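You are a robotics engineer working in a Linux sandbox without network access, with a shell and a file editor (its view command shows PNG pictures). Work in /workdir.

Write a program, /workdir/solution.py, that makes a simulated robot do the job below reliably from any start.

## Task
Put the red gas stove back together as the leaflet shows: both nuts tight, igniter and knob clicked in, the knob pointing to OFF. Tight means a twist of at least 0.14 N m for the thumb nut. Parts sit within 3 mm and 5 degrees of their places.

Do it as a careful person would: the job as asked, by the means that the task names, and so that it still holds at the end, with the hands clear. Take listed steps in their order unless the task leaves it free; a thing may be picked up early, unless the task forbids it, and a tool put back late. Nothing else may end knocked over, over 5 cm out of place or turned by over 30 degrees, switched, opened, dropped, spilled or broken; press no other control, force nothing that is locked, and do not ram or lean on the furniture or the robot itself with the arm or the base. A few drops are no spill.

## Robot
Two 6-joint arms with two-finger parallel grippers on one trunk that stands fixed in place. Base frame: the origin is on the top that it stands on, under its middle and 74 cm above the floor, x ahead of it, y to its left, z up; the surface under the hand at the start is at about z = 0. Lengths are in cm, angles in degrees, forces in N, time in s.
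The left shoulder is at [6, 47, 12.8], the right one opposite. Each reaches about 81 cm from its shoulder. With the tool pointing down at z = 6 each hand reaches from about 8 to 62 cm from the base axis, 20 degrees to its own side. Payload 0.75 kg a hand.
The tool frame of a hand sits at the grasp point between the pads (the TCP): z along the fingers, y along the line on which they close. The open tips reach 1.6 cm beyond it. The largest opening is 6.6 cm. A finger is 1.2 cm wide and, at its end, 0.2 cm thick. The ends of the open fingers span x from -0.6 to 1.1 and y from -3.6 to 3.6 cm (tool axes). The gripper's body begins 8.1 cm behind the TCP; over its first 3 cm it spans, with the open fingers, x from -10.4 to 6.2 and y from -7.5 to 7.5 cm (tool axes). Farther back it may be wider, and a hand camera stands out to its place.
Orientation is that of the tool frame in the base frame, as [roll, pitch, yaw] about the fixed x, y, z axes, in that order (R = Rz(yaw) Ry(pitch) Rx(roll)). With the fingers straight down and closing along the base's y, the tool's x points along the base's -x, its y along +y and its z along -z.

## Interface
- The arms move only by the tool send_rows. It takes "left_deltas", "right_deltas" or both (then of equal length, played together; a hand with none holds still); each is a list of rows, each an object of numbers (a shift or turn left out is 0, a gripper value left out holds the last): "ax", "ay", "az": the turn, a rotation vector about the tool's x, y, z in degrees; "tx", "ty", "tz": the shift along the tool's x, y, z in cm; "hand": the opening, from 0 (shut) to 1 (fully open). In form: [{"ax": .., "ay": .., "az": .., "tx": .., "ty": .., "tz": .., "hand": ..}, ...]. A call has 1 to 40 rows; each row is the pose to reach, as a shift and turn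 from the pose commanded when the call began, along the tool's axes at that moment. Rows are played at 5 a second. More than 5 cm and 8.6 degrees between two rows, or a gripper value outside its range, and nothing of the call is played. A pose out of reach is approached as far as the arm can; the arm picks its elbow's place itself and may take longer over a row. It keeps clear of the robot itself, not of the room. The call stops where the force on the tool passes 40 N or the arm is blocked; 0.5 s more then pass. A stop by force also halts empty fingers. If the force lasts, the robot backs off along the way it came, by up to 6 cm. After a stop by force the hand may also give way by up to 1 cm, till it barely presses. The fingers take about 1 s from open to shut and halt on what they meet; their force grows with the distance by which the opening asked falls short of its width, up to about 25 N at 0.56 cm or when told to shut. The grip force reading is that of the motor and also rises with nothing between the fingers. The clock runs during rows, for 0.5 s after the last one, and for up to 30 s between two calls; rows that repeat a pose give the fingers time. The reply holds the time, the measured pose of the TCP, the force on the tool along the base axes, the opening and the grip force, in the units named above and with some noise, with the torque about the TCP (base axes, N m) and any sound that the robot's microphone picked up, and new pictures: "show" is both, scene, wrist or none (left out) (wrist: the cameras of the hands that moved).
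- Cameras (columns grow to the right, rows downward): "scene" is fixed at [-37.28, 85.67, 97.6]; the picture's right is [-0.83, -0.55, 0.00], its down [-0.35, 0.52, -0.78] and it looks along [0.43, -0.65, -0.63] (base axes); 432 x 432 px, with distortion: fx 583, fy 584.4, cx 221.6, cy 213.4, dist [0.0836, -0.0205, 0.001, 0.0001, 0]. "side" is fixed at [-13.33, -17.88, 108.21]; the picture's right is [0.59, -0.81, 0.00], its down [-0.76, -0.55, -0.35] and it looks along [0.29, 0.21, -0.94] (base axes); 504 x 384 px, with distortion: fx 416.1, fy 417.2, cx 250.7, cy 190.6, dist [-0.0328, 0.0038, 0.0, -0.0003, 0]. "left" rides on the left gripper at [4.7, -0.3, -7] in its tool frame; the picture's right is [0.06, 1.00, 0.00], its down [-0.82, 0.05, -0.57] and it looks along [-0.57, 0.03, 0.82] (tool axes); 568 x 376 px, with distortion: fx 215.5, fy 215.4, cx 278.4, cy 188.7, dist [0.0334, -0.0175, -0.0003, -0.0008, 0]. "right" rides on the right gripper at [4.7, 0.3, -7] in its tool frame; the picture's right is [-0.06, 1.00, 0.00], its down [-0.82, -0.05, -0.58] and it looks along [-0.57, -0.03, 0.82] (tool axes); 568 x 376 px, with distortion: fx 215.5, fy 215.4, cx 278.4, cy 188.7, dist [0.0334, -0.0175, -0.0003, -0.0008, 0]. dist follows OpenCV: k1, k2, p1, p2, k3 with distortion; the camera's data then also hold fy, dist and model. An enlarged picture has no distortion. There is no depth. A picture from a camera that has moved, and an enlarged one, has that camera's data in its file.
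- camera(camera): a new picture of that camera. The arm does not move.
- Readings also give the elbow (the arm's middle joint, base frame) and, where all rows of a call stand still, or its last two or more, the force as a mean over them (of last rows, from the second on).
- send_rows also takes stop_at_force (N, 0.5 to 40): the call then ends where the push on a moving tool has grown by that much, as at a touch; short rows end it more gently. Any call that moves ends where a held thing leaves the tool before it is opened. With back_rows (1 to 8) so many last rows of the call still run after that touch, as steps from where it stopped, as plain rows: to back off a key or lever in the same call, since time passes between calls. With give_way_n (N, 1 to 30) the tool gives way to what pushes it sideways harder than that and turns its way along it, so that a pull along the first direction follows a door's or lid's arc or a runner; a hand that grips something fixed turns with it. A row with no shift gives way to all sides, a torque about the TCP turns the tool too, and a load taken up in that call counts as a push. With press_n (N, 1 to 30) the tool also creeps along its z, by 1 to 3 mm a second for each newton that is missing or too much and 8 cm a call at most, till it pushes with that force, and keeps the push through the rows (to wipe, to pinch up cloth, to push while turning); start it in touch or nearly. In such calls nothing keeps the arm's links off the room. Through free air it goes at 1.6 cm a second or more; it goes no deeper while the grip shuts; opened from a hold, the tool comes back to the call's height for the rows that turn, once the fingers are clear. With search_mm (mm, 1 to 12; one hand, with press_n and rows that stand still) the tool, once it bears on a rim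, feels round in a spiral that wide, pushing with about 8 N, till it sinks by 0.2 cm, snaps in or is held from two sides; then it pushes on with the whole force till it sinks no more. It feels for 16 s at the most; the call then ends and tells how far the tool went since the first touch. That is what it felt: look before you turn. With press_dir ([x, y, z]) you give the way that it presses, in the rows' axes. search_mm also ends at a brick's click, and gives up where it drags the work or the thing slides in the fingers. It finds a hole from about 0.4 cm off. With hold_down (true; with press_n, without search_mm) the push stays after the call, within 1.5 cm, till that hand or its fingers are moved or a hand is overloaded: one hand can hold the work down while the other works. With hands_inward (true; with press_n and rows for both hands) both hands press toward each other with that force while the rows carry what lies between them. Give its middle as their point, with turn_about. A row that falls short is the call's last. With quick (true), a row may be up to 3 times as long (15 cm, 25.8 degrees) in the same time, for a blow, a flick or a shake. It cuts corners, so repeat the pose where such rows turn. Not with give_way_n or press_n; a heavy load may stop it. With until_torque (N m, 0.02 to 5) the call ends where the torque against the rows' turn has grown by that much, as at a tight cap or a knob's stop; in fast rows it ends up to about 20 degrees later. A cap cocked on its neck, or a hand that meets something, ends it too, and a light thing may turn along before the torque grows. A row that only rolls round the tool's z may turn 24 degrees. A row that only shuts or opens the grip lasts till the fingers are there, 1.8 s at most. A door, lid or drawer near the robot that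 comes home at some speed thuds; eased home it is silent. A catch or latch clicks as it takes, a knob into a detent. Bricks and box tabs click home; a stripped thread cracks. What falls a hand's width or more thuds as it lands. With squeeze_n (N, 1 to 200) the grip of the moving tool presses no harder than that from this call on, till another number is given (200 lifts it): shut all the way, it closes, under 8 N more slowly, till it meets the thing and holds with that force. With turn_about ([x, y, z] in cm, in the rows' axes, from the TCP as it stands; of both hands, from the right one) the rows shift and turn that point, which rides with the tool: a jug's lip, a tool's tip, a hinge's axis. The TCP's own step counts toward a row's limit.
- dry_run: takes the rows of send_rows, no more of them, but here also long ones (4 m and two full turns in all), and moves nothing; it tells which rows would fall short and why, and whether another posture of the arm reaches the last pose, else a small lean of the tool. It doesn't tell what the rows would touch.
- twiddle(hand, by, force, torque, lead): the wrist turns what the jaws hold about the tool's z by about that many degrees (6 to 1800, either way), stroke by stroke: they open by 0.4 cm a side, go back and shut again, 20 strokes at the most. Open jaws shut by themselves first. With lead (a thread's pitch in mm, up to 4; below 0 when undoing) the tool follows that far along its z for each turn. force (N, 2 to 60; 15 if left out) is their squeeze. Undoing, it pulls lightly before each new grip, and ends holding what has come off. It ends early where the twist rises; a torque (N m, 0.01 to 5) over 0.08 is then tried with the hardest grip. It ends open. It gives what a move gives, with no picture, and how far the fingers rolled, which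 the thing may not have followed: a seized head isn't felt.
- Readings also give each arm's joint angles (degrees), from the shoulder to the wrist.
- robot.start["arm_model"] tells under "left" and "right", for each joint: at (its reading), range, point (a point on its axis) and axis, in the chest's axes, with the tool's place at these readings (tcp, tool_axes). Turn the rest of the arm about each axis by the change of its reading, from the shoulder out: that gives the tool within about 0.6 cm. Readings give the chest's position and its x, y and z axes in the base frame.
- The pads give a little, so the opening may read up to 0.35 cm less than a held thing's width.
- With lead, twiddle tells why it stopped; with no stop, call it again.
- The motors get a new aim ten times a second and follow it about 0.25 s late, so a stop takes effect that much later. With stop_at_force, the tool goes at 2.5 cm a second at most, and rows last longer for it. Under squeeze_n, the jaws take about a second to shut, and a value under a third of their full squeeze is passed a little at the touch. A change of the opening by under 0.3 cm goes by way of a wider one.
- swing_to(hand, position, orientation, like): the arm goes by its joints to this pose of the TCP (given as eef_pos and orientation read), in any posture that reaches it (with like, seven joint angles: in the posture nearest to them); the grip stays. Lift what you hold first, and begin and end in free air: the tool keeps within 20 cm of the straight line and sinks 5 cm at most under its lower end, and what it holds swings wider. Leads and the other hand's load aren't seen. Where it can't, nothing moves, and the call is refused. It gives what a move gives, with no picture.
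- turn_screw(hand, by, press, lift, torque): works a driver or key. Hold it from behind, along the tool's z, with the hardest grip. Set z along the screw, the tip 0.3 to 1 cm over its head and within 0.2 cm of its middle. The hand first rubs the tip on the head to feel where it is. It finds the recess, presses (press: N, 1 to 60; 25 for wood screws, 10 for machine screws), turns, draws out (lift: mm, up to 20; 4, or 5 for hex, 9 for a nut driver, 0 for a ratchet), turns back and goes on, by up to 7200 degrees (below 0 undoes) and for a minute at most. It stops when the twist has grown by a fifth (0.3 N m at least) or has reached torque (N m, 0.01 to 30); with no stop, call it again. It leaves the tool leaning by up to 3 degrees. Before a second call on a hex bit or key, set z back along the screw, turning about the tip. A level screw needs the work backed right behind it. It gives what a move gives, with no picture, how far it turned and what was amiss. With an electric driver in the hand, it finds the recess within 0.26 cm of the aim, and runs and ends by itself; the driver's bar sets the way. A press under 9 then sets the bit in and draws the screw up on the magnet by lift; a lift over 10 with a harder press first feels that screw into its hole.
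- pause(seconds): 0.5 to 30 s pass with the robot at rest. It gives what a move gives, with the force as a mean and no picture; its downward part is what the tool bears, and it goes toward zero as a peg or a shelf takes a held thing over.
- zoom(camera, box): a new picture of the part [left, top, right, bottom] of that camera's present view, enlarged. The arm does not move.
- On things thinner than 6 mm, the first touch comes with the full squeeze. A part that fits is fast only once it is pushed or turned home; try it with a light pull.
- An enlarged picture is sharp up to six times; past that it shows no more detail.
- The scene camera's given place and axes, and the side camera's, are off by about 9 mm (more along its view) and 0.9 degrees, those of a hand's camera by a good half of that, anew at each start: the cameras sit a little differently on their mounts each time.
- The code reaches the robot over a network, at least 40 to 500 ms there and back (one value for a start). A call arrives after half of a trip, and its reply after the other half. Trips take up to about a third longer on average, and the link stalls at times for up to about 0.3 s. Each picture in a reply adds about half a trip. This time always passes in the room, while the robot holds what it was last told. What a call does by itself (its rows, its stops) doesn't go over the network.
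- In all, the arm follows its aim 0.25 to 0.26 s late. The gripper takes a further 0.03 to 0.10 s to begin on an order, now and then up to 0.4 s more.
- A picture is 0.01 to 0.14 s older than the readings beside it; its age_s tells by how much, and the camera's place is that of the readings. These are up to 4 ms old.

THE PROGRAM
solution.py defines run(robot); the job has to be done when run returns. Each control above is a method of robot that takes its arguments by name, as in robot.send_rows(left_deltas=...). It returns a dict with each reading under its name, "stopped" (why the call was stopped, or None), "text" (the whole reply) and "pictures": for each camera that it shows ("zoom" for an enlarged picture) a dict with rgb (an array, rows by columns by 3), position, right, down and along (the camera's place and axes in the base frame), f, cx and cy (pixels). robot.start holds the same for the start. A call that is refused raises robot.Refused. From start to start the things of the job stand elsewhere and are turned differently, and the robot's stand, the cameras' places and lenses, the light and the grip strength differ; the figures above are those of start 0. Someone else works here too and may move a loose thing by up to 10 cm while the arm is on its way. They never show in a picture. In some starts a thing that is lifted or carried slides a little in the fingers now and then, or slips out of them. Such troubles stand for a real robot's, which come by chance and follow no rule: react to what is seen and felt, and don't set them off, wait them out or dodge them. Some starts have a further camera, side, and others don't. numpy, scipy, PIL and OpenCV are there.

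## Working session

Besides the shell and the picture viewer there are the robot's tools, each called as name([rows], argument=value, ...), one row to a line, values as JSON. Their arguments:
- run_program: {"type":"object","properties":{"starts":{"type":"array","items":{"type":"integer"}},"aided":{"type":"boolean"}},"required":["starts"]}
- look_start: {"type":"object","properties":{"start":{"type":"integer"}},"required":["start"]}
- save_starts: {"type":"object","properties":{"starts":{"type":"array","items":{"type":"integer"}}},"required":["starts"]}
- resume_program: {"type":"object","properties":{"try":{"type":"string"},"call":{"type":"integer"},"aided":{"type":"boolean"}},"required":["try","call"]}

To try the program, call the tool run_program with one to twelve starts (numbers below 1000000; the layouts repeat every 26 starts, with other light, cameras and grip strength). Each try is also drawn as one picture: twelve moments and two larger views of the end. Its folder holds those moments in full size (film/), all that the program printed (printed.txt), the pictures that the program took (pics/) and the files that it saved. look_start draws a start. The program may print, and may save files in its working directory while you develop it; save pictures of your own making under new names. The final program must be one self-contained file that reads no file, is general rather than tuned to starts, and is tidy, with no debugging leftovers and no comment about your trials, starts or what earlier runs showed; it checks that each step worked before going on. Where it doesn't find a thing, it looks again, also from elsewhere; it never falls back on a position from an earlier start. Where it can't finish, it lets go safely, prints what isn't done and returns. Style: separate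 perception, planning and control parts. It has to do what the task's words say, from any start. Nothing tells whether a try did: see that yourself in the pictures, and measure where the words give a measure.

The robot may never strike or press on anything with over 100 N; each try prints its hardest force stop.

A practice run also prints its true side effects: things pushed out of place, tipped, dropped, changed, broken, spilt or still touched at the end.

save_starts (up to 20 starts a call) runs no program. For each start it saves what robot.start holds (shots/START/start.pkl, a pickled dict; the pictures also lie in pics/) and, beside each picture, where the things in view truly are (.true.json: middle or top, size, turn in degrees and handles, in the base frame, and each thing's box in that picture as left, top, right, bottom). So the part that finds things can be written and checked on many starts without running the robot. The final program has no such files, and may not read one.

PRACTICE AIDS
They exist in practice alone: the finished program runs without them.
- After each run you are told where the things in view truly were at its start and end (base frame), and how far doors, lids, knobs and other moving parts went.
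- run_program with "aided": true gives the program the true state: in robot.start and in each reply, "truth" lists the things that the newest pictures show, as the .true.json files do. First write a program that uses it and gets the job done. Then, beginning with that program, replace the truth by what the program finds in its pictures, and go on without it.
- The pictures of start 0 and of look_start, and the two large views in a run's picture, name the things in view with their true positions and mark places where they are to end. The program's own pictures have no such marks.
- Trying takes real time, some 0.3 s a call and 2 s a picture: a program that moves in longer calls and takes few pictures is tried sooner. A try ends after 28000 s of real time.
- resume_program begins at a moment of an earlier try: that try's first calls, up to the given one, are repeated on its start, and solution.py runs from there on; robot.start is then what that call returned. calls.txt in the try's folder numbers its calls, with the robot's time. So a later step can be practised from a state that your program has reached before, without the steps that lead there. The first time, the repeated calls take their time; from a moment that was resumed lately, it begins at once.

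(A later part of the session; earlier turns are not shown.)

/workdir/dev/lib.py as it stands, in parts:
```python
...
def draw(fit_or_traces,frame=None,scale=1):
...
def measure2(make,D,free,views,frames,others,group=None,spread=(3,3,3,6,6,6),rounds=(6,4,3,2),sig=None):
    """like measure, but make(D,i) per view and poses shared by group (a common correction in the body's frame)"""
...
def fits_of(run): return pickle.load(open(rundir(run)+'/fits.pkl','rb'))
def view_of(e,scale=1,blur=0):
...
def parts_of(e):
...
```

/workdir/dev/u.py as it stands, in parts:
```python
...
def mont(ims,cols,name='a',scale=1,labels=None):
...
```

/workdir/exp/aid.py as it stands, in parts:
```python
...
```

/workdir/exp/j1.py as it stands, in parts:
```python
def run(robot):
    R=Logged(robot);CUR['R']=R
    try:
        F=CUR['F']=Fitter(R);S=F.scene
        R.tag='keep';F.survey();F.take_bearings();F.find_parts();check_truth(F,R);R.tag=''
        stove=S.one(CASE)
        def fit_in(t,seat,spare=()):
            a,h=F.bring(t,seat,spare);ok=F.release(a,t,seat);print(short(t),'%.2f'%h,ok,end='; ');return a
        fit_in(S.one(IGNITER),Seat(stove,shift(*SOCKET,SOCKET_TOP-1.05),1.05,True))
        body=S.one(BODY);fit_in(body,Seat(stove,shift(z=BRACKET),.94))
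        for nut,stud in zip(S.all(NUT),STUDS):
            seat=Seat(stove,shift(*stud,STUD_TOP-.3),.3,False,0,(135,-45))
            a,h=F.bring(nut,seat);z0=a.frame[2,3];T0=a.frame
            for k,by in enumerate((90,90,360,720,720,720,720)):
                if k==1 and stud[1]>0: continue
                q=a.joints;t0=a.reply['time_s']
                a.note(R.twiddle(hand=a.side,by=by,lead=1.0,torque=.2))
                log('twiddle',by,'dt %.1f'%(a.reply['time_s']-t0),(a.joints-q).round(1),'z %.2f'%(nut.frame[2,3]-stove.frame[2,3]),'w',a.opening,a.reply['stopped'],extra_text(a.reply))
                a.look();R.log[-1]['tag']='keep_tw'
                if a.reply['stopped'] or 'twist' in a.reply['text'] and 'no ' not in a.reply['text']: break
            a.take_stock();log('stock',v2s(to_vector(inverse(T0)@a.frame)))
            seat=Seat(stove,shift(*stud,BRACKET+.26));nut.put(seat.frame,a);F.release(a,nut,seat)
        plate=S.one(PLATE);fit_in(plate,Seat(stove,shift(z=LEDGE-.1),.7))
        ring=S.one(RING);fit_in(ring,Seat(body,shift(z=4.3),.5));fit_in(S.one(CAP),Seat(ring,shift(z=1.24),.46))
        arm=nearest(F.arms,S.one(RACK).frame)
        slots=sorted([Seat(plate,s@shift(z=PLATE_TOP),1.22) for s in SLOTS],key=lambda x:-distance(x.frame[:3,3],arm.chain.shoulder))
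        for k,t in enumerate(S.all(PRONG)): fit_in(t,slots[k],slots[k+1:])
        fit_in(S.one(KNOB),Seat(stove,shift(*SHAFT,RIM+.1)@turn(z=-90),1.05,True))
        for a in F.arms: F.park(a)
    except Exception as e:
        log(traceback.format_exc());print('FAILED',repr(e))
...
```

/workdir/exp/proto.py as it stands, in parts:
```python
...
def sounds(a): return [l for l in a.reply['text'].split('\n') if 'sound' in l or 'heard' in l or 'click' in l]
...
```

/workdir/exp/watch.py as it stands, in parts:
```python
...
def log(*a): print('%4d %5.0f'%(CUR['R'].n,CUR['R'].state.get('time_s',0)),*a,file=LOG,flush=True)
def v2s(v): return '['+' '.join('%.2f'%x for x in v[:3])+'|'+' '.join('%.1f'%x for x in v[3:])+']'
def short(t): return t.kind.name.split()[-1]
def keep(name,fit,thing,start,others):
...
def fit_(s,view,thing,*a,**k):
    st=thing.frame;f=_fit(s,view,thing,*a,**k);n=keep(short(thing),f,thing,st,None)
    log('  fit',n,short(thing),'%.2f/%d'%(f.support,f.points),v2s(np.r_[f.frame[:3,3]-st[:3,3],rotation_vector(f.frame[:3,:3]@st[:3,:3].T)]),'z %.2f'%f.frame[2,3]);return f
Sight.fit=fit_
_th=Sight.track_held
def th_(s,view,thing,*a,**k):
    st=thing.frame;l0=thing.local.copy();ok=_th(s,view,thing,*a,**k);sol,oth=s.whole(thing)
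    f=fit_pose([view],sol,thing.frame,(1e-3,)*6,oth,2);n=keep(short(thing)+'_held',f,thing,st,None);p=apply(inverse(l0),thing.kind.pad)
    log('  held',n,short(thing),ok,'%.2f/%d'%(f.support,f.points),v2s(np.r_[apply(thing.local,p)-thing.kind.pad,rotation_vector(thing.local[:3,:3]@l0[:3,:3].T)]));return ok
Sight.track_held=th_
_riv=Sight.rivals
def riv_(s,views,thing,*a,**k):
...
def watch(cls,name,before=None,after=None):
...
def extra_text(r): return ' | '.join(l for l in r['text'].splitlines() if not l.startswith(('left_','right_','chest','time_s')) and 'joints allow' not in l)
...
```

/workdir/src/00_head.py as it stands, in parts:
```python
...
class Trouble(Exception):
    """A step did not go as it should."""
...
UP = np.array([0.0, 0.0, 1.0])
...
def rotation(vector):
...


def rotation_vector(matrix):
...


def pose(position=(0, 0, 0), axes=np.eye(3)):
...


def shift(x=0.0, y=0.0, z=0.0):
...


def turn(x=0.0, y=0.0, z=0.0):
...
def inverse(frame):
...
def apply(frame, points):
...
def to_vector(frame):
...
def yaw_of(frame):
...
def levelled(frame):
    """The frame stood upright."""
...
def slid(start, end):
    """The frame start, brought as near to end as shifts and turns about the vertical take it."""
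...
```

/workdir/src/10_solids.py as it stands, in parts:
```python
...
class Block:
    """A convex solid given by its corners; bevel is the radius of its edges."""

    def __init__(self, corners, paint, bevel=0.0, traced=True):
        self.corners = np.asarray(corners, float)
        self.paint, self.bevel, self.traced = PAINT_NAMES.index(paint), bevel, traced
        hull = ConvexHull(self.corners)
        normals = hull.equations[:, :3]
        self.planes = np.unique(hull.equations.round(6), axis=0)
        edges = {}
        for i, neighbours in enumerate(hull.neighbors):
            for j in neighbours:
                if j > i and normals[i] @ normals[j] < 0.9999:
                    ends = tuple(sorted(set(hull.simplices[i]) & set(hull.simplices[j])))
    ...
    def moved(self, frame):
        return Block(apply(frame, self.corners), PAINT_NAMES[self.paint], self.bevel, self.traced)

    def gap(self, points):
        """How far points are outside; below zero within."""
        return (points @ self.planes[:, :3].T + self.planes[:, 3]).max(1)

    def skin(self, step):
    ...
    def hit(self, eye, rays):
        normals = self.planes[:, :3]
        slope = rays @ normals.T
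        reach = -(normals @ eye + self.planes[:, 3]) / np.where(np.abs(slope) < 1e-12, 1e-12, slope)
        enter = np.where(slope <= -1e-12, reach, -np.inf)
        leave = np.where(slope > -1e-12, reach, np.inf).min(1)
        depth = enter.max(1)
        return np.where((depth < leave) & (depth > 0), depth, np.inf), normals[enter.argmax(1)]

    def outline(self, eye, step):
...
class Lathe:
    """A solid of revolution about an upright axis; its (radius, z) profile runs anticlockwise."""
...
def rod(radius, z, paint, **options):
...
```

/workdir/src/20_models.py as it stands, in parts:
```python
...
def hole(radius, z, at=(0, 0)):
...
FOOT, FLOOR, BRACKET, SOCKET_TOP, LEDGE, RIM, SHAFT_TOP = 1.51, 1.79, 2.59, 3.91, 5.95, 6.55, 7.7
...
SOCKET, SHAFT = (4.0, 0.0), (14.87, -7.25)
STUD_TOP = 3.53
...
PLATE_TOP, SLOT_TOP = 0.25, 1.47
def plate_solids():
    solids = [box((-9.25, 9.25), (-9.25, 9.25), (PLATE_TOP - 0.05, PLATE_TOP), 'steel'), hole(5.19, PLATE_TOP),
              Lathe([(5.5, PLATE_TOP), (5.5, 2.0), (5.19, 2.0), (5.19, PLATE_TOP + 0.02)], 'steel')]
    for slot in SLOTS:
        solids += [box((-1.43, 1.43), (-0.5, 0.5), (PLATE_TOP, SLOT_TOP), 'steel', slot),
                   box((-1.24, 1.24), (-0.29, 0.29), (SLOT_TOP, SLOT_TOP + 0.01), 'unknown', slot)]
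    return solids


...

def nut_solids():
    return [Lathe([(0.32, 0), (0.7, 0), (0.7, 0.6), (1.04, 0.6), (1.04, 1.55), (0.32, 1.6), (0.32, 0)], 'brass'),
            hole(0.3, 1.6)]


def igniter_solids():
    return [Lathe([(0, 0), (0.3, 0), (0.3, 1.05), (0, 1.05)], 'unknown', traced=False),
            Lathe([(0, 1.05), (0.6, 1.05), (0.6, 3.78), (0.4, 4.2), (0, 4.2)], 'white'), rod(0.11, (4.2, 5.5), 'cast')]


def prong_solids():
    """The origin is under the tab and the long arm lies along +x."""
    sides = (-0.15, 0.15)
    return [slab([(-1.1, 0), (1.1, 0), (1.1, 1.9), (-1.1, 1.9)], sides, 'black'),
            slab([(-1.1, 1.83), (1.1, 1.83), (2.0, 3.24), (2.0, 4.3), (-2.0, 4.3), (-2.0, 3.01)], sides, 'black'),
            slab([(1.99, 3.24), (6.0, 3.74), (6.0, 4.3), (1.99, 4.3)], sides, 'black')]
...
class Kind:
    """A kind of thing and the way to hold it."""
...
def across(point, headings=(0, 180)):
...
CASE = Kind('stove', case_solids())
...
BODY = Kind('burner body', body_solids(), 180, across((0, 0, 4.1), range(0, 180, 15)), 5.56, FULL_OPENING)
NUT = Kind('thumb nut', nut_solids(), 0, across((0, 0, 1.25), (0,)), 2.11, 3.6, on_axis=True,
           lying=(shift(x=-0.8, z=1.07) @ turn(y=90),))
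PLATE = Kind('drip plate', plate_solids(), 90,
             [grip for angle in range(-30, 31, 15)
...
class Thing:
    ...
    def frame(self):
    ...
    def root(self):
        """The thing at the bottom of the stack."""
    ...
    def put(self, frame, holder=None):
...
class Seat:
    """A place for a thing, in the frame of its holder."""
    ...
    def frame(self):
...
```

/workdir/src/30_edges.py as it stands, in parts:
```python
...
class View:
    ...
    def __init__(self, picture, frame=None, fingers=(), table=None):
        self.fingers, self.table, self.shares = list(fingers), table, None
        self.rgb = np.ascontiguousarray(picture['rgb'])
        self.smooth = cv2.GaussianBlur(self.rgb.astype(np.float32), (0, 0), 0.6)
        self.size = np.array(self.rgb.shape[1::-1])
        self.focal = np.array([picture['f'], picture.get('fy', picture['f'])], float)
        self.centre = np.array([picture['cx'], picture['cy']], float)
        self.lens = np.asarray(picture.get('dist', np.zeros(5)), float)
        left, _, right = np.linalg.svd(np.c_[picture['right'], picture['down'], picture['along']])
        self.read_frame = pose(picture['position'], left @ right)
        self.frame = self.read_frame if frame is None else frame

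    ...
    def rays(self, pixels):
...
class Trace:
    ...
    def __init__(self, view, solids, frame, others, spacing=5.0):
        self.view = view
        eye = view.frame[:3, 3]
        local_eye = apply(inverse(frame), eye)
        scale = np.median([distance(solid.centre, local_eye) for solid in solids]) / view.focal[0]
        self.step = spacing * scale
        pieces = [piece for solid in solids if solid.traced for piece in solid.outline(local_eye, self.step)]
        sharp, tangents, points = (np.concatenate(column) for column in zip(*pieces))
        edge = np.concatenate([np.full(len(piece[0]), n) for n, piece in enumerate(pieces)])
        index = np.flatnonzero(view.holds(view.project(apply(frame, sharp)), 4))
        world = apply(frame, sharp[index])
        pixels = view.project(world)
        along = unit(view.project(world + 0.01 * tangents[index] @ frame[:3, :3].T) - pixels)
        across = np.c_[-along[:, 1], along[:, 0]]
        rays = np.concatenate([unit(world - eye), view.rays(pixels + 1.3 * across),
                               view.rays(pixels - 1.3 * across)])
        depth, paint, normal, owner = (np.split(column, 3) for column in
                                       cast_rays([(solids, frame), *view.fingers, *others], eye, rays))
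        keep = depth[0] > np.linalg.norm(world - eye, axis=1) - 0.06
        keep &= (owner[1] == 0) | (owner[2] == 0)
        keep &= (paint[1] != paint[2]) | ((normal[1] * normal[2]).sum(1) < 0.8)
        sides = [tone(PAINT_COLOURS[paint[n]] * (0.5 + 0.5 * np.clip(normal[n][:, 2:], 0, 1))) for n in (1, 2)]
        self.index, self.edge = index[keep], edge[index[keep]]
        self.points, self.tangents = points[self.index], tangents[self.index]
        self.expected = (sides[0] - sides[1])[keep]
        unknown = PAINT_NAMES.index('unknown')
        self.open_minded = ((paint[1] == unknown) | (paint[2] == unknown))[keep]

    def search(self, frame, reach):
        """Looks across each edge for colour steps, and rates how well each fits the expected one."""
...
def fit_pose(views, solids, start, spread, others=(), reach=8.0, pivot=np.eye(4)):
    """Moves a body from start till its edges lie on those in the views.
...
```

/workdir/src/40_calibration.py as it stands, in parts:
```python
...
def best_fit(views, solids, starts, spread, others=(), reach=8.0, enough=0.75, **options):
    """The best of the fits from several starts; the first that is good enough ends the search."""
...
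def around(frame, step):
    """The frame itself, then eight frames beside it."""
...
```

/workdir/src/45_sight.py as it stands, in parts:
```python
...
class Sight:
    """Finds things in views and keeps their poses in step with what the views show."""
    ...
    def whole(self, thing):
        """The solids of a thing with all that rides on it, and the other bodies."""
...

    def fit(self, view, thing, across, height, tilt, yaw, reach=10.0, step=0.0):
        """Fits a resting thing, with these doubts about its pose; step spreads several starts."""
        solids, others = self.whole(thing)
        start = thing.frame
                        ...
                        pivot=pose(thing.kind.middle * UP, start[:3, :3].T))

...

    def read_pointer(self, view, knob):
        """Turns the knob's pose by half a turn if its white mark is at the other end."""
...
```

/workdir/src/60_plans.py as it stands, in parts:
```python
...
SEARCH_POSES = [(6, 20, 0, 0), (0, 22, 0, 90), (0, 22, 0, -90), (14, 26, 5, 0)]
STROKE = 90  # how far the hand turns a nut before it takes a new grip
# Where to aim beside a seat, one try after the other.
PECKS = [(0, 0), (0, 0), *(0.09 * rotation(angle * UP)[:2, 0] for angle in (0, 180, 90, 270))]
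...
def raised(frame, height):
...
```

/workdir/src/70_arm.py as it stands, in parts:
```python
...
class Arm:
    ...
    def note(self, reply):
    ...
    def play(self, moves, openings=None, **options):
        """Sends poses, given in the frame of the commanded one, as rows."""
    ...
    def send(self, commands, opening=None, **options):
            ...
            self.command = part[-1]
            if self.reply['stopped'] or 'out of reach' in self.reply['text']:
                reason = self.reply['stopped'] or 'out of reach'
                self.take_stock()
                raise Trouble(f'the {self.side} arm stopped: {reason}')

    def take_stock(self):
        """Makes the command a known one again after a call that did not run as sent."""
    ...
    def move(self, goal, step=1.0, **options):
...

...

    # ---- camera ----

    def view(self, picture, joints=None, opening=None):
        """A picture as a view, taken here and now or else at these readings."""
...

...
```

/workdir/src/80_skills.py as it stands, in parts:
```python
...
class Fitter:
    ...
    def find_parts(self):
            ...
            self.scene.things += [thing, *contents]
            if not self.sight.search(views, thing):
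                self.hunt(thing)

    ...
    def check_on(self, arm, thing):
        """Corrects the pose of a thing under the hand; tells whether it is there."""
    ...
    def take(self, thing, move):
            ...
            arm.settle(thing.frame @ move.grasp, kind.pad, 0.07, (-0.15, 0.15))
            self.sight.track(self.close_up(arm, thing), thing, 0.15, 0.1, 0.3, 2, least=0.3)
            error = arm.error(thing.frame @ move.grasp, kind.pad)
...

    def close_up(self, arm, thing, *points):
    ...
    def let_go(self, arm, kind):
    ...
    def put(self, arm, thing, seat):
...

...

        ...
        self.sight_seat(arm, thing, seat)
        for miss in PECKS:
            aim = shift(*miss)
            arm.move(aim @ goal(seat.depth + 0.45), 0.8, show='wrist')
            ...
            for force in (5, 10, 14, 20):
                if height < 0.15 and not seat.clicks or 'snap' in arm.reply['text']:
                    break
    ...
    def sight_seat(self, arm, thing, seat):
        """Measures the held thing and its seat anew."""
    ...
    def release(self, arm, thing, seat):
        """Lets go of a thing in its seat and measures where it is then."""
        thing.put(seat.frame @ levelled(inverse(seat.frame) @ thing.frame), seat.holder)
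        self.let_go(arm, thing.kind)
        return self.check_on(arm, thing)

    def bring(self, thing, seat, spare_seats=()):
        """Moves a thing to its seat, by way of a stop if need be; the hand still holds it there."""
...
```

View /workdir/view/a.png

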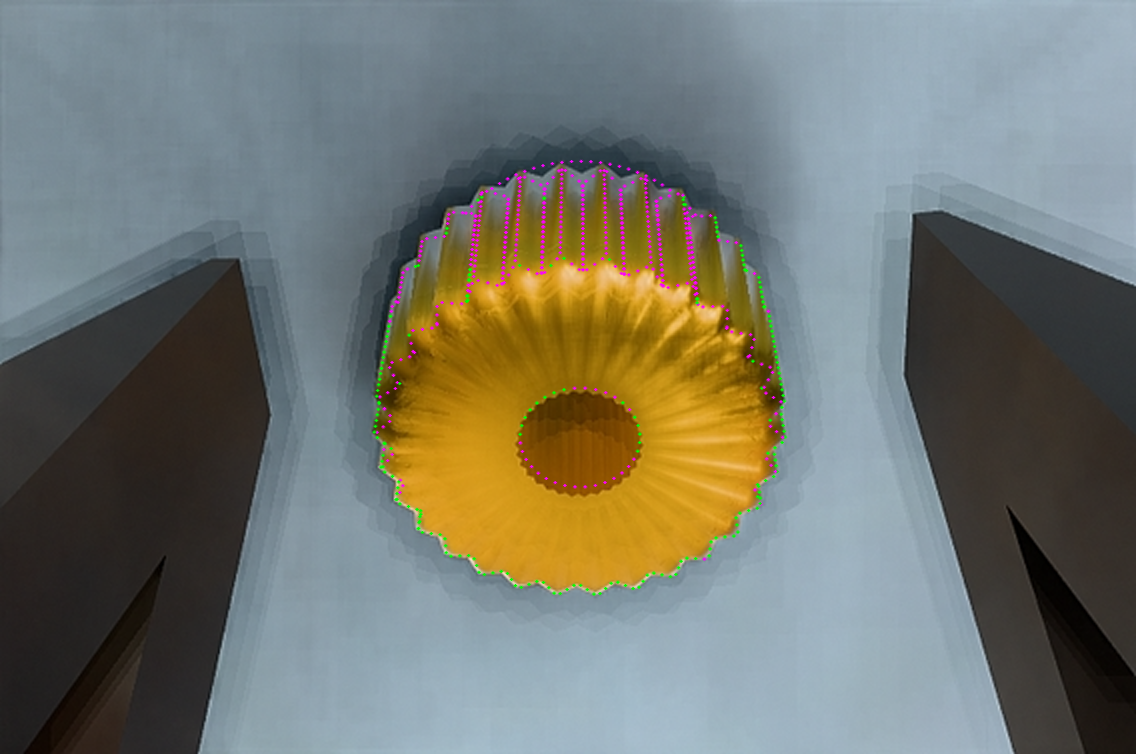

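```bash
cd /workdir/dev; python3 - <<'E'
f='/workdir/src/30_edges.py';s=open(f).read()
s=s.replace("keep &= (paint[1] != paint[2]) | ((normal[1] * normal[2]).sum(1) < 0.8)","keep &= (paint[1] != paint[2]) | (np.abs(normal[1] - normal[2])[:, 2] > 0.4)");open(f,'w').write(s)
E
cat > n3.py <<'E'
from lib import *
def star(D,i=0,N=30):
    out=[];h=180/N
    for k in range(N//2):
        pts=[(r*np.cos(np.radians(a+e+2*h*k)),r*np.sin(np.radians(a+e+2*h*k)),z) for e in(0,180) for r,a in((D['rv'],-h),(D['rt'],0),(D['rv'],h)) for z in(D['z0'],D['z1'])]
        out.append(Block(pts,'unknown'))
    return out+[Lathe([(0,0),(D['rh'],0),(D['rh'],D['z0']),(0,D['z0'])],'brass'),Lathe([(.9,D['z1']),(.4,1.6),(0,1.6)],'brass',traced=False),hole(D['ri'],1.6)]
D=dict(rv=1.0,rt=1.1,z0=.6,z1=1.55,rh=.8,ri=.32)
E=[e for run in('013_start0','013_start1') for e in fits_of(run) if e['name'].startswith('nut') and e['focal'][0]>300]
S=star(D);V=[];F=[];O=[];sp=[]
for e in E:
    v=view_of(e);o=parts_of(e)[1];held=e['name']!='nut';st=e['fit'] if held else shift(z=-e['fit'][2,3])@e['fit']
    if not held: st=fit_pose([v],NUT.solids,st,(.3,.3,.001,.01,.01,.01),o,10).frame
    s=(.2,.2,.2,3,3,3) if held else (.2,.2,.005,.05,.05,3)
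    f=max([fit_pose([v],S,st@turn(z=a),s,o,8,pivot=shift(z=1.2)) for a in(0,4,8)],key=lambda f:f.support);V.append(v);F.append(f.frame);O.append(o);sp.append(s)
D,fits=measure2(star,D,['rv','rt','z0','z1','rh','ri'],V,F,O,spread=sp,rounds=(4,3,2))
for e,f in zip(E,fits):
    H=inverse(e['fingers'][0][1])@f.frame;print(e['n'],e['name'],apply(H,(0,0,1.25)).round(2),(H[:2,2]*57.3).round(1),end=' | ')
mont([draw(fits[k],scale=1.5)[0][60:500,190:660] for k in(0,2,3,10,12,13,16,18)],4,scale=.9)
E
OMP_NUM_THREADS=1 python3 n3.py
```

```text
rv=1.015(0.001) rt=1.107(0.001) z0=0.533(0.004) z1=1.532(0.002) rh=0.801(0.004) ri=0.328(0.001) | rms 0.34 [0.59 0.57 0.4  0.49 0.45 0.43 0.42 0.43 0.43 0.5  0.54 0.49 0.55 0.34 0.34 0.44 0.53 0.51 0.61 0.54 0.52 0.47 0.37]
19 nut [0.14 0.06 1.31] [-0.6 -0.1] | 20 nut [-0.01  0.06  1.19] [-0.1 -0.1] | 22 nut_held [-0.02  0.02  1.2 ] [-0.1 -0.5] | 24 nut_held [0.   0.01 1.22] [0.  0.1] | 26 nut_held [0.01 0.02 1.21] [-3.2  0.5] | 28 nut_held [0.01 0.01 1.26] [-5.  1.] | 30 nut_held [0.01 0.01 1.29] [-7.2  1.9] | 32 nut_held [0.01 0.01 1.36] [-7.9  2. ] | 34 nut_held [0.01 0.01 1.38] [-9.3  1.5] | 38 nut [-0.07 -0.01  1.03] [ 0.3 -0.2] | 39 nut [-0.14  0.04  1.41] [-0.2 -0.3] | 41 nut_held [-0.11  0.02  1.42] [-1.6 -0.2] | 43 nut_held [-0.12  0.01  1.43] [-1.4 -0.2] | 45 nut_held [-0.27  0.02  1.5 ] [-14.1  -1.7] | 47 nut_held [-0.24  0.01  1.49] [-14.5  -2.8] | 19 nut [-0.12 -0.02  1.33] [-0.2 -0.1] | 21 nut_held [-0.06  0.02  1.26] [-0.4  0.6] | 23 nut_held [-0.07  0.02  1.28] [-0.4  1.1] | 27 nut [-0.1  -0.01  1.27] [-0.5 -0.1] | 29 nut_held [-0.05  0.02  1.25] [-1.   0.1] | 31 nut_held [-0.07  0.02  1.27] [-1.1  0.2] | 33 nut_held [-0.06  0.02  1.22] [-14.2  -0.8] | 35 nut_held [ 0.14 -0.02  1.2 ] [-16.5  -2.3] | 
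```

View /workdir/view/a.png

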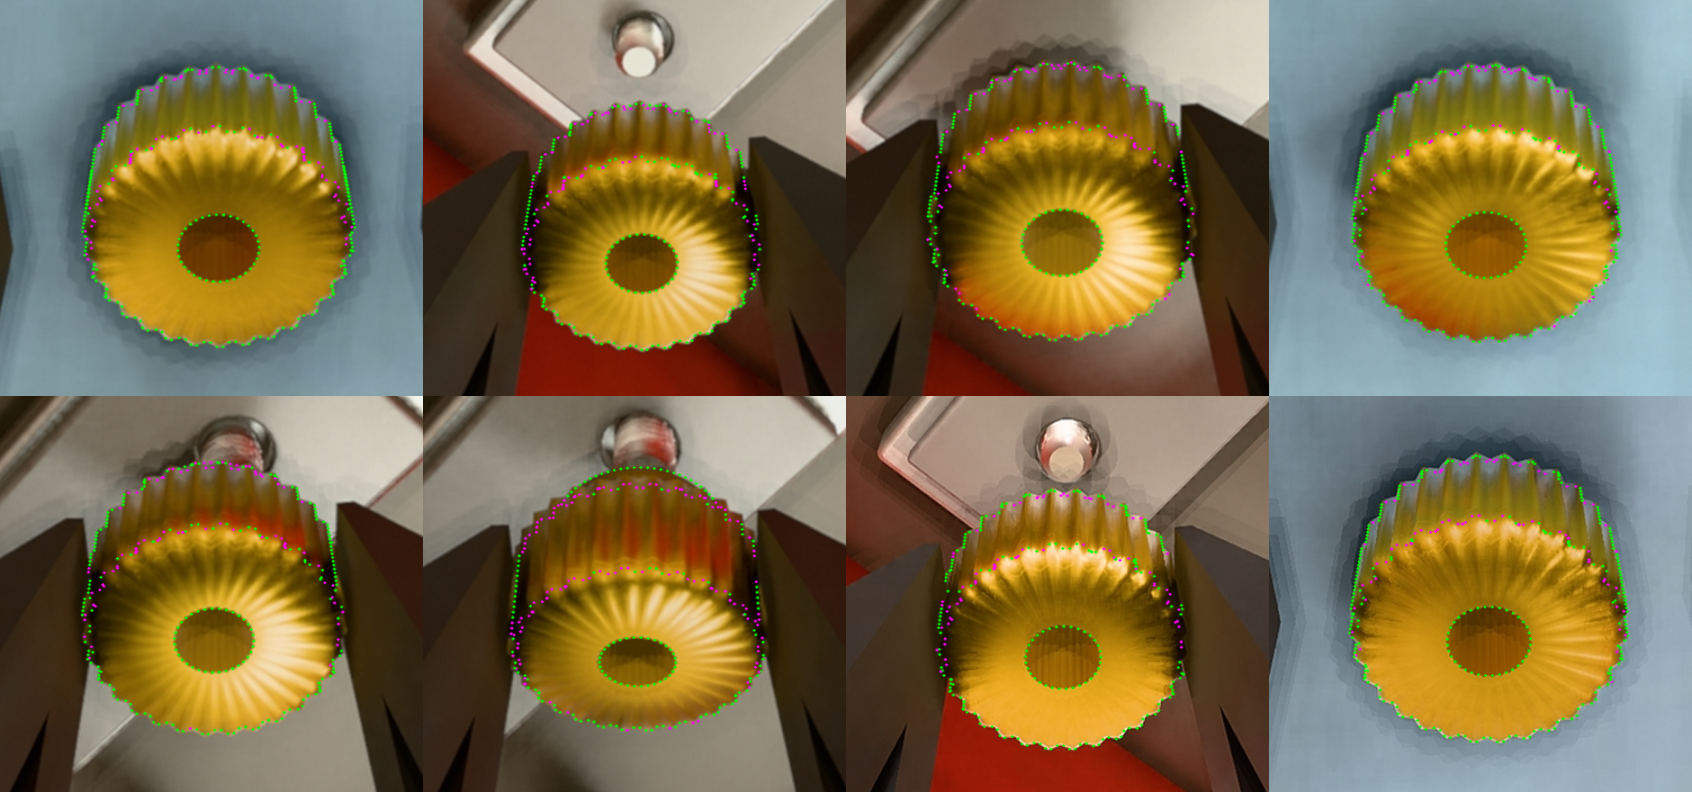

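```bash
cd /workdir && cat > dev/ed.py <<'E'
def sub(f,a,b):
    f='/workdir/'+f;s=open(f).read(); assert s.count(a)==1,(f,s.count(a),a); open(f,'w').write(s.replace(a,b))
def between(f,a,b,new):
    """replace from the start of a up to (not including) b; b=None: to the end"""
    f='/workdir/'+f;s=open(f).read(); assert s.count(a)==1,(f,s.count(a),a); i=s.index(a); j=len(s) if b is None else s.index(b,i+1); open(f,'w').write(s[:i]+new+s[j:])
E
cd dev && python3 - <<'E'
from ed import *
f='src/10_solids.py'
sub(f,'''    """A convex solid given by its corners; bevel is the radius of its edges."""

    def __init__(self, corners, paint, bevel=0.0, traced=True):
        self.corners = np.asarray(corners, float)
''','''    """A convex solid given by its corners; bevel is the radius of its edges, bore that of a hole down its middle."""

    def __init__(self, corners, paint, bevel=0.0, traced=True, bore=0.0):
        self.corners, self.bore = np.asarray(corners, float), bore
''')
sub(f,"self.bevel, self.traced)\n\n    def gap","self.bevel, self.traced, self.bore)\n\n    def gap")
sub(f,'''        return (points @ self.planes[:, :3].T + self.planes[:, 3]).max(1)
''','''        outside = (points @ self.planes[:, :3].T + self.planes[:, 3]).max(1)
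        return np.maximum(outside, self.bore - self.off_middle(points)) if self.bore else outside

    def off_middle(self, points):
        return np.linalg.norm((points - self.centre)[:, :2], axis=1)
''')
sub(f,'''        return np.where((depth < leave) & (depth > 0), depth, np.inf), normals[enter.argmax(1)]
''','''        found = (depth < leave) & (depth > 0)
        if self.bore:
            found[found] = self.off_middle(eye + depth[found, None] * rays[found]) > self.bore
        return np.where(found, depth, np.inf), normals[enter.argmax(1)]
''')
f='src/20_models.py'
sub(f,"""(PLATE_TOP - 0.05, PLATE_TOP), 'steel'), hole(5.19, PLATE_TOP),
              Lathe([(5.5, PLATE_TOP), (5.5, 2.0), (5.19, 2.0), (5.19, PLATE_TOP + 0.02)], 'steel')]""","""(0, PLATE_TOP), 'steel', bore=5.3),
              Lathe([(5.19, 0), (5.5, 0), (5.5, PLATE_TOP), (5.5, 2.0), (5.19, 2.0), (5.19, 0)], 'steel')]""")
between(f,'def nut_solids','def igniter_solids','''def nut_solids():
    return [Lathe([(0.33, 0), (0.8, 0), (0.8, 0.53), (1.05, 0.53), (1.05, 1.53), (0.33, 1.6), (0.33, 0)], 'brass'),
            hole(0.33, 1.6)]


def knurled_solids():
    """The nut with its thirty teeth, as an enlarged picture shows it."""
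    teeth = [(*radius * rotation((angle + end) * UP)[:2, 0], z) for end in (0, 180) for z in (0.53, 1.53)
             for radius, angle in ((1.015, -6), (1.107, 0), (1.015, 6))]
    return [*(Block(apply(turn(z=angle), teeth), 'unknown') for angle in range(0, 180, 12)),
            rod(0.8, (0, 0.53), 'brass'), Lathe([(0.9, 1.53), (0.4, 1.6), (0, 1.6)], 'brass', traced=False),
            hole(0.33, 1.6)]


''')
sub(f,"across((0, 0, 1.25), (0,)), 2.11, 3.6","across((0, 0, 1.15), (0,)), 2.08, 3.4")
sub(f,"PLATE = Kind(","KNURLED = knurled_solids()\nPLATE = Kind(")
f='src/45_sight.py'
between(f,'    def fit(self','    def read_pointer','''    def fit(self, view, thing, pivot, spread, shifts=((0, 0, 0),), reach=10.0):
        """Fits a thing from these shifts of its pose; shifts and spread are along the axes of the pivot."""
        solids, others = self.whole(thing)
        start = thing.frame
        starts = [pivot @ pose(move) @ inverse(pivot) @ start for move in shifts]
        if thing.kind is NUT and view.enlarged:
            solids, starts = KNURLED, [frame @ turn(z=angle) for frame in starts for angle in (0, 4, 8)]
        fit = best_fit([view], solids, starts, spread, others, reach, pivot=inverse(start) @ pivot)
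        if not thing.kind.period:
            fit.frame = fit.frame @ turn(z=-rotation_vector(inverse(start) @ fit.frame)[2])
        return fit

    def track(self, view, thing, across, height, tilt, yaw, least=0.4, step=0.0, reach=10.0):
        """Moves a resting thing to where the view shows it, given these doubts; tells whether it is there."""
        shifts = [frame[:3, 3] for frame in around(np.eye(4), step)] if step else [np.zeros(3)]
        fit = self.fit(view, thing, pose(apply(thing.frame, thing.kind.middle * UP)),
                       (across, across, height, tilt, tilt, yaw), shifts, reach)
        if fit.support < least or fit.points < 12:
            return False
        thing.put(fit.frame if thing.kind is CASE else slid(thing.frame, fit.frame), thing.holder)
        return True

    def track_held(self, view, thing, least=0.3):
        """Corrects the pose of a thing in the hand, where it can slide and turn between the pads."""
        pivot = thing.holder.frame @ pose(thing.kind.pad)
        fit = self.fit(view, thing, pivot, (0.1, 0.06, 0.1, 1.0, 2.0, 2.0))
        if fit.support < 0.5:
            shifts = [(x, 0, z) for x in (0, -0.3, 0.3) for z in (0, 0.4)]
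            wide = self.fit(view, thing, pivot, (0.3, 0.06, 0.3, 1.5, 8.0, 2.0), shifts, 16)
            if wide.support > fit.support + 0.08:
                fit = wide
        if fit.support >= least:
            thing.put(fit.frame, thing.holder)
        return fit.support >= least

''')
sub('src/30_edges.py',"        self.centre = np.array([picture['cx']","        self.enlarged = self.focal[0] > 450\n        self.centre = np.array([picture['cx']")
sub('src/60_plans.py','STROKE = 90','STROKE = 70')
f='src/70_arm.py'
sub(f,'''    # ---- camera ----
''','''    def roll(self, angle, opening, **options):
        """Sets the fingers, then rolls the wrist alone; gives the twist about the vertical that is left."""
        shares = np.linspace(0, 1, int(abs(angle) / 23.5) + 2)
        self.play([turn(z=angle * share) for share in (*shares, 1)], opening, **options)
        self.command = self.command + angle * np.eye(6)[5]
        self.check_run()
        return self.reply[self.side + '_wrist_torque'][2]

    # ---- camera ----
''')
sub(f,'''            if self.reply['stopped'] or 'out of reach' in self.reply['text']:
                reason = self.reply['stopped'] or 'out of reach'
                self.take_stock()
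                raise Trouble(f'the {self.side} arm stopped: {reason}')
''','''            self.check_run()

    def check_run(self):
        if self.reply['stopped'] or 'out of reach' in self.reply['text']:
            reason = self.reply['stopped'] or 'out of reach'
            self.take_stock()
            raise Trouble(f'the {self.side} arm stopped: {reason}')
''')
f='src/80_skills.py'
sub(f,"self.sight.track(self.close_up(arm, thing), thing, 0.15, 0.1, 0.3, 2, least=0.3)","self.sight.track(self.close_up(arm, thing), thing, 0.15, 0.05, 0.3, 3, least=0.3)")
sub(f,"if height < 0.15 and not seat.clicks or 'snap' in arm.reply['text']:","if height < 0.15 and not seat.clicks or 'heard: snap' in arm.sounds:")
sub(f,"        for miss in PECKS:\n","        arm.sounds.clear()\n        for miss in PECKS:\n")
sub(f,'''        thing.put(seat.frame @ levelled(inverse(seat.frame) @ thing.frame), seat.holder)
        self.let_go(arm, thing.kind)
        return self.check_on(arm, thing)
''','''        thing.put(seat.frame @ turn(z=yaw_of(inverse(seat.frame) @ thing.frame)), seat.holder)
        self.let_go(arm, thing.kind)
        found = self.check_on(arm, thing)
        self.sight.fit(self.close_up(arm, thing), thing, pose(apply(thing.frame, thing.kind.middle * UP)), (0.1, 0.1, 0.3, 3, 3, 3))
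        return found
''')
sub(f,'''            if not self.sight.search(views, thing):''','''            if not self.sight.search(views, thing, least=0.15):''')
f='exp/watch.py'
between(f,'_th=Sight.track_held','_riv=Sight','''_th=Sight.track_held
def th_(s,view,thing,*a,**k):
    l0=thing.local.copy();ok=_th(s,view,thing,*a,**k);p=apply(inverse(l0),thing.kind.pad)
    log('  held',short(thing),ok,v2s(np.r_[apply(thing.local,p)-thing.kind.pad,rotation_vector(thing.local[:3,:3]@l0[:3,:3].T)]));return ok
Sight.track_held=th_
''')
sub(f,"n=keep(short(thing),f,thing,st,None)","n=keep(short(thing)+'_held'*isinstance(thing.holder,Arm),f,thing,st,None)")
sub(f,"'z %.2f'%f.frame[2,3])","'z %.2f'%(f.frame[2,3]-(thing.root.frame[2,3] if thing.root is not thing else 0)))")
f='exp/j1.py'
between(f,"            seat=Seat(stove,shift(*stud,STUD_TOP","            seat=Seat(stove,shift(*stud,BRACKET",'''            seat=Seat(stove,shift(*stud,3.38),.15,False,0,(125,-55))
            a,h=F.bring(nut,seat);F.sight_seat(a,nut,seat);log('on stud',v2s(to_vector(inverse(seat.frame)@nut.frame)));tight=0;txt=''
            for k in range(45):
                tq=a.roll(STROKE,0,squeeze_n=10 if stud[1]>0 and not tight else 200);txt+=' %.2f/%.1f'%(tq,a.command[5]-a.joints[5]);w=a.opening
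                if abs(tq)>.08: tight+=1
                if k%3==0 or tight:
                    F.sight.track_held(F.close_up(a,nut),nut);tr=[t for t in R.log[-1]['r'].get('truth',()) if t['name']=='thumb nut' and t['centre'][2]>3]
                    log('stroke',k,txt,'w',w,v2s(to_vector(inverse(seat.frame)@nut.frame)),[(t['centre'][2],t['yaw']) for t in tr],a.sounds);txt=''
                a.roll(-STROKE,2.7,squeeze_n=200)
                if k%3==0:
                    low=nut.local[2,3]-2.25
                    if low>.1: a.move(raised(a.frame,-low),.3,free=False);nut.local[2,3]-=low
                if tight>=3: break
            a.note(R.twiddle(hand=a.side,by=30,lead=1.0,torque=.2));log('twiddle',a.reply['stopped'],extra_text(a.reply));a.take_stock()
''')
sub(f,"Seat(stove,shift(*SOCKET,SOCKET_TOP-1.05),1.05,True)","Seat(stove,shift(*SOCKET,SOCKET_TOP-1.02),1.02,True)")
sub(f,"shift(z=LEDGE-.1),.7","shift(z=LEDGE),.6")
E
cd ..; ./mk.sh exp/aid.py exp/watch.py exp/j1.py
```

```text
(no output)
```

run_program(starts=[8,0,1], aided=true)

```text
start 8: the program ran to its end; ended at 992 s after 396 calls; force stops 0; side effects: gs prong2 is still touched; picture: runs/014_start8/film.png
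truly, at the start (base frame, cm): red stove case middle [33.0, 0.2, 4.3], turned -90.0 degrees; burner body middle [15.5, 29.5, 2.4], turned 28.0 degrees; drip plate middle [38.9, 30.2, 1.0], turned -6.0 degrees; flame ring middle [14.8, 3.3, 0.9], turned -76.0 degrees; burner cap middle [10.6, -10.0, 0.8], turned 152.0 degrees; pan prong middle [44.1, -19.5, 3.4], turned 177.0 degrees; pan prong middle [43.9, -23.5, 3.4], turned 177.0 degrees; pan prong middle [43.8, -27.5, 3.4], turned 177.0 degrees; pan prong middle [43.6, -31.5, 3.4], turned 177.0 degrees; igniter middle [30.8, -32.4, 3.6], turned -106.0 degrees; stove knob middle [13.9, -20.9, 1.4], turned -149.0 degrees; thumb nut middle [48.1, -6.2, 0.8], turned 138.0 degrees; thumb nut middle [19.9, -43.4, 0.8], turned -5.0 degrees; parts board middle [32.5, -26.7, 1.0], turned -106.0 degrees; prong rack middle [42.9, -25.5, 1.2], turned -93.0 degrees
truly, at the end (base frame, cm): red stove case middle [33.2, 0.4, 4.3], turned -91.0 degrees; burner body middle [33.2, 5.1, 5.0], turned 89.0 degrees; drip plate middle [33.1, 5.0, 7.0], turned -1.0 degrees; flame ring middle [33.2, 5.1, 7.6], turned -61.0 degrees; burner cap middle [33.1, 5.2, 8.6], turned -180.0 degrees; pan prong middle [44.3, -19.4, 3.4], turned 179.0 degrees; pan prong middle [44.2, -23.4, 3.4], turned 178.0 degrees; pan prong middle [27.3, -0.4, 9.7], turned -135.0 degrees; pan prong middle [38.8, 10.5, 8.5], turned 44.0 degrees; igniter middle [33.2, 1.1, 5.7], turned -76.0 degrees; stove knob middle [13.9, -20.9, 1.4], turned -149.0 degrees; thumb nut middle [27.4, 5.2, 3.7], turned 150.0 degrees; thumb nut middle [39.0, 5.0, 3.7], turned -104.0 degrees; parts board middle [32.5, -26.6, 1.0], turned -106.0 degrees; prong rack middle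 [43.1, -25.3, 1.2], turned -91.0 degrees; leaflet middle [62.9, 0.0, 13.3], turned -90.0 degrees
igniter 0.03 True; body 0.02 True; plate 0.04 True; ring -0.02 True; cap -0.03 True; prong 0.06 True; FAILED Trouble('the stove is not where it was')

start 0: the program ran to its end; ended at 641 s after 161 calls; force stops 0; side effects: none; picture: runs/014_start0/film.png
truly, at the start (base frame, cm): red stove case middle [22.0, -0.4, 4.3], turned 176.0 degrees; burner body middle [11.7, 21.5, 2.4], turned 101.0 degrees; drip plate middle [34.3, 23.7, 1.0], turned 83.0 degrees; flame ring middle [17.6, 37.9, 0.9], turned -160.0 degrees; burner cap middle [37.5, -43.3, 0.8], turned 95.0 degrees; pan prong middle [36.4, -24.3, 3.4], turned -180.0 degrees; pan prong middle [36.4, -28.3, 3.4], turned -180.0 degrees; pan prong middle [36.4, -32.3, 3.4], turned -180.0 degrees; pan prong middle [36.4, -36.3, 3.4], turned -180.0 degrees; igniter middle [25.3, -30.9, 3.6], turned -91.0 degrees; stove knob middle [18.5, -21.3, 1.4], turned 19.0 degrees; thumb nut middle [22.4, -38.0, 0.8], turned 147.0 degrees; thumb nut middle [5.2, -19.1, 0.8], turned -2.0 degrees; prong rack middle [35.4, -30.3, 1.2], turned -90.0 degrees; parts board middle [25.4, -24.9, 1.0], turned -91.0 degrees; leaflet middle [57.6, 0.4, 13.3], turned -90.0 degrees
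truly, at the end (base frame, cm): red stove case middle [22.1, -0.5, 4.3], turned 176.0 degrees; burner body middle [26.7, -0.9, 5.0], turned 176.0 degrees; drip plate middle [34.3, 23.7, 1.0], turned 83.0 degrees; flame ring middle [17.6, 37.9, 0.9], turned -160.0 degrees; burner cap middle [37.5, -43.3, 0.8], turned 95.0 degrees; pan prong middle [36.4, -24.3, 3.4], turned -180.0 degrees; pan prong middle [36.4, -28.3, 3.4], turned -180.0 degrees; pan prong middle [36.4, -32.3, 3.4], turned -180.0 degrees; pan prong middle [36.4, -36.3, 3.4], turned -180.0 degrees; igniter middle [22.8, -0.6, 5.7], turned -64.0 degrees; stove knob middle [18.5, -21.3, 1.4], turned 19.0 degrees; thumb nut middle [27.2, 4.9, 3.7], turned 98.0 degrees; thumb nut middle [5.2, -19.1, 0.8], turned -2.0 degrees; parts board middle [25.5, -24.9, 1.0], turned -90.0 degrees; prong rack middle [35.4, -30.3, 1.2], turned -90.0 degrees
igniter 0.03 True; body 0.04 True; FAILED Trouble('the thumb nut is nowhere to be seen')

start 1: the program ran to its end; ended at 320 s after 118 calls; force stops 0; side effects: none; picture: runs/014_start1/film.png
truly, at the start (base frame, cm): red stove case middle [28.8, -10.8, 4.3], turned 85.0 degrees; burner body middle [9.3, 9.2, 2.4], turned -3.0 degrees; drip plate middle [36.4, 22.9, 1.0], turned 106.0 degrees; flame ring middle [10.4, 25.4, 0.9], turned 143.0 degrees; burner cap middle [23.3, -46.8, 0.8], turned -157.0 degrees; pan prong middle [43.2, -32.2, 3.4], turned 174.0 degrees; pan prong middle [42.8, -36.2, 3.4], turned 174.0 degrees; pan prong middle [42.3, -40.1, 3.4], turned 174.0 degrees; pan prong middle [41.9, -44.1, 3.4], turned 174.0 degrees; igniter middle [32.0, -48.1, 3.6], turned -92.0 degrees; stove knob middle [19.4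, -56.5, 1.4], turned -155.0 degrees; thumb nut middle [49.4, -21.2, 0.8], turned 175.0 degrees; thumb nut middle [51.8, -36.9, 0.8], turned -47.0 degrees; parts board middle [32.3, -42.1, 1.0], turned -92.0 degrees; prong rack middle [41.6, -38.0, 1.2], turned -96.0 degrees; leaflet middle [62.9, -10.0, 13.3], turned -90.0 degrees
truly, at the end (base frame, cm): red stove case middle [29.0, -10.8, 4.3], turned 86.0 degrees; burner body middle [28.7, -15.5, 5.0], turned 86.0 degrees; drip plate middle [36.4, 22.9, 1.0], turned 106.0 degrees; flame ring middle [10.4, 25.4, 0.9], turned 143.0 degrees; burner cap middle [23.3, -46.8, 0.8], turned -157.0 degrees; pan prong middle [43.2, -32.2, 3.4], turned 174.0 degrees; pan prong middle [42.8, -36.2, 3.4], turned 174.0 degrees; pan prong middle [42.3, -40.1, 3.4], turned 174.0 degrees; pan prong middle [41.9, -44.1, 3.4], turned 174.0 degrees; igniter middle [28.9, -11.5, 5.7], turned -34.0 degrees; stove knob middle [19.4, -56.5, 1.4], turned -155.0 degrees; thumb nut middle [34.4, -15.9, 3.9], turned 54.0 degrees; thumb nut middle [51.8, -36.9, 0.8], turned -47.0 degrees; prong rack middle [41.6, -38.0, 1.2], turned -96.0 degrees; parts board middle [32.3, -42.1, 1.0], turned -92.0 degrees; leaflet middle [62.9, -10.0, 13.3], turned -90.0 degrees
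igniter 0.00 True; body 0.06 True; FAILED Trouble('no way to move the thumb nut')
```

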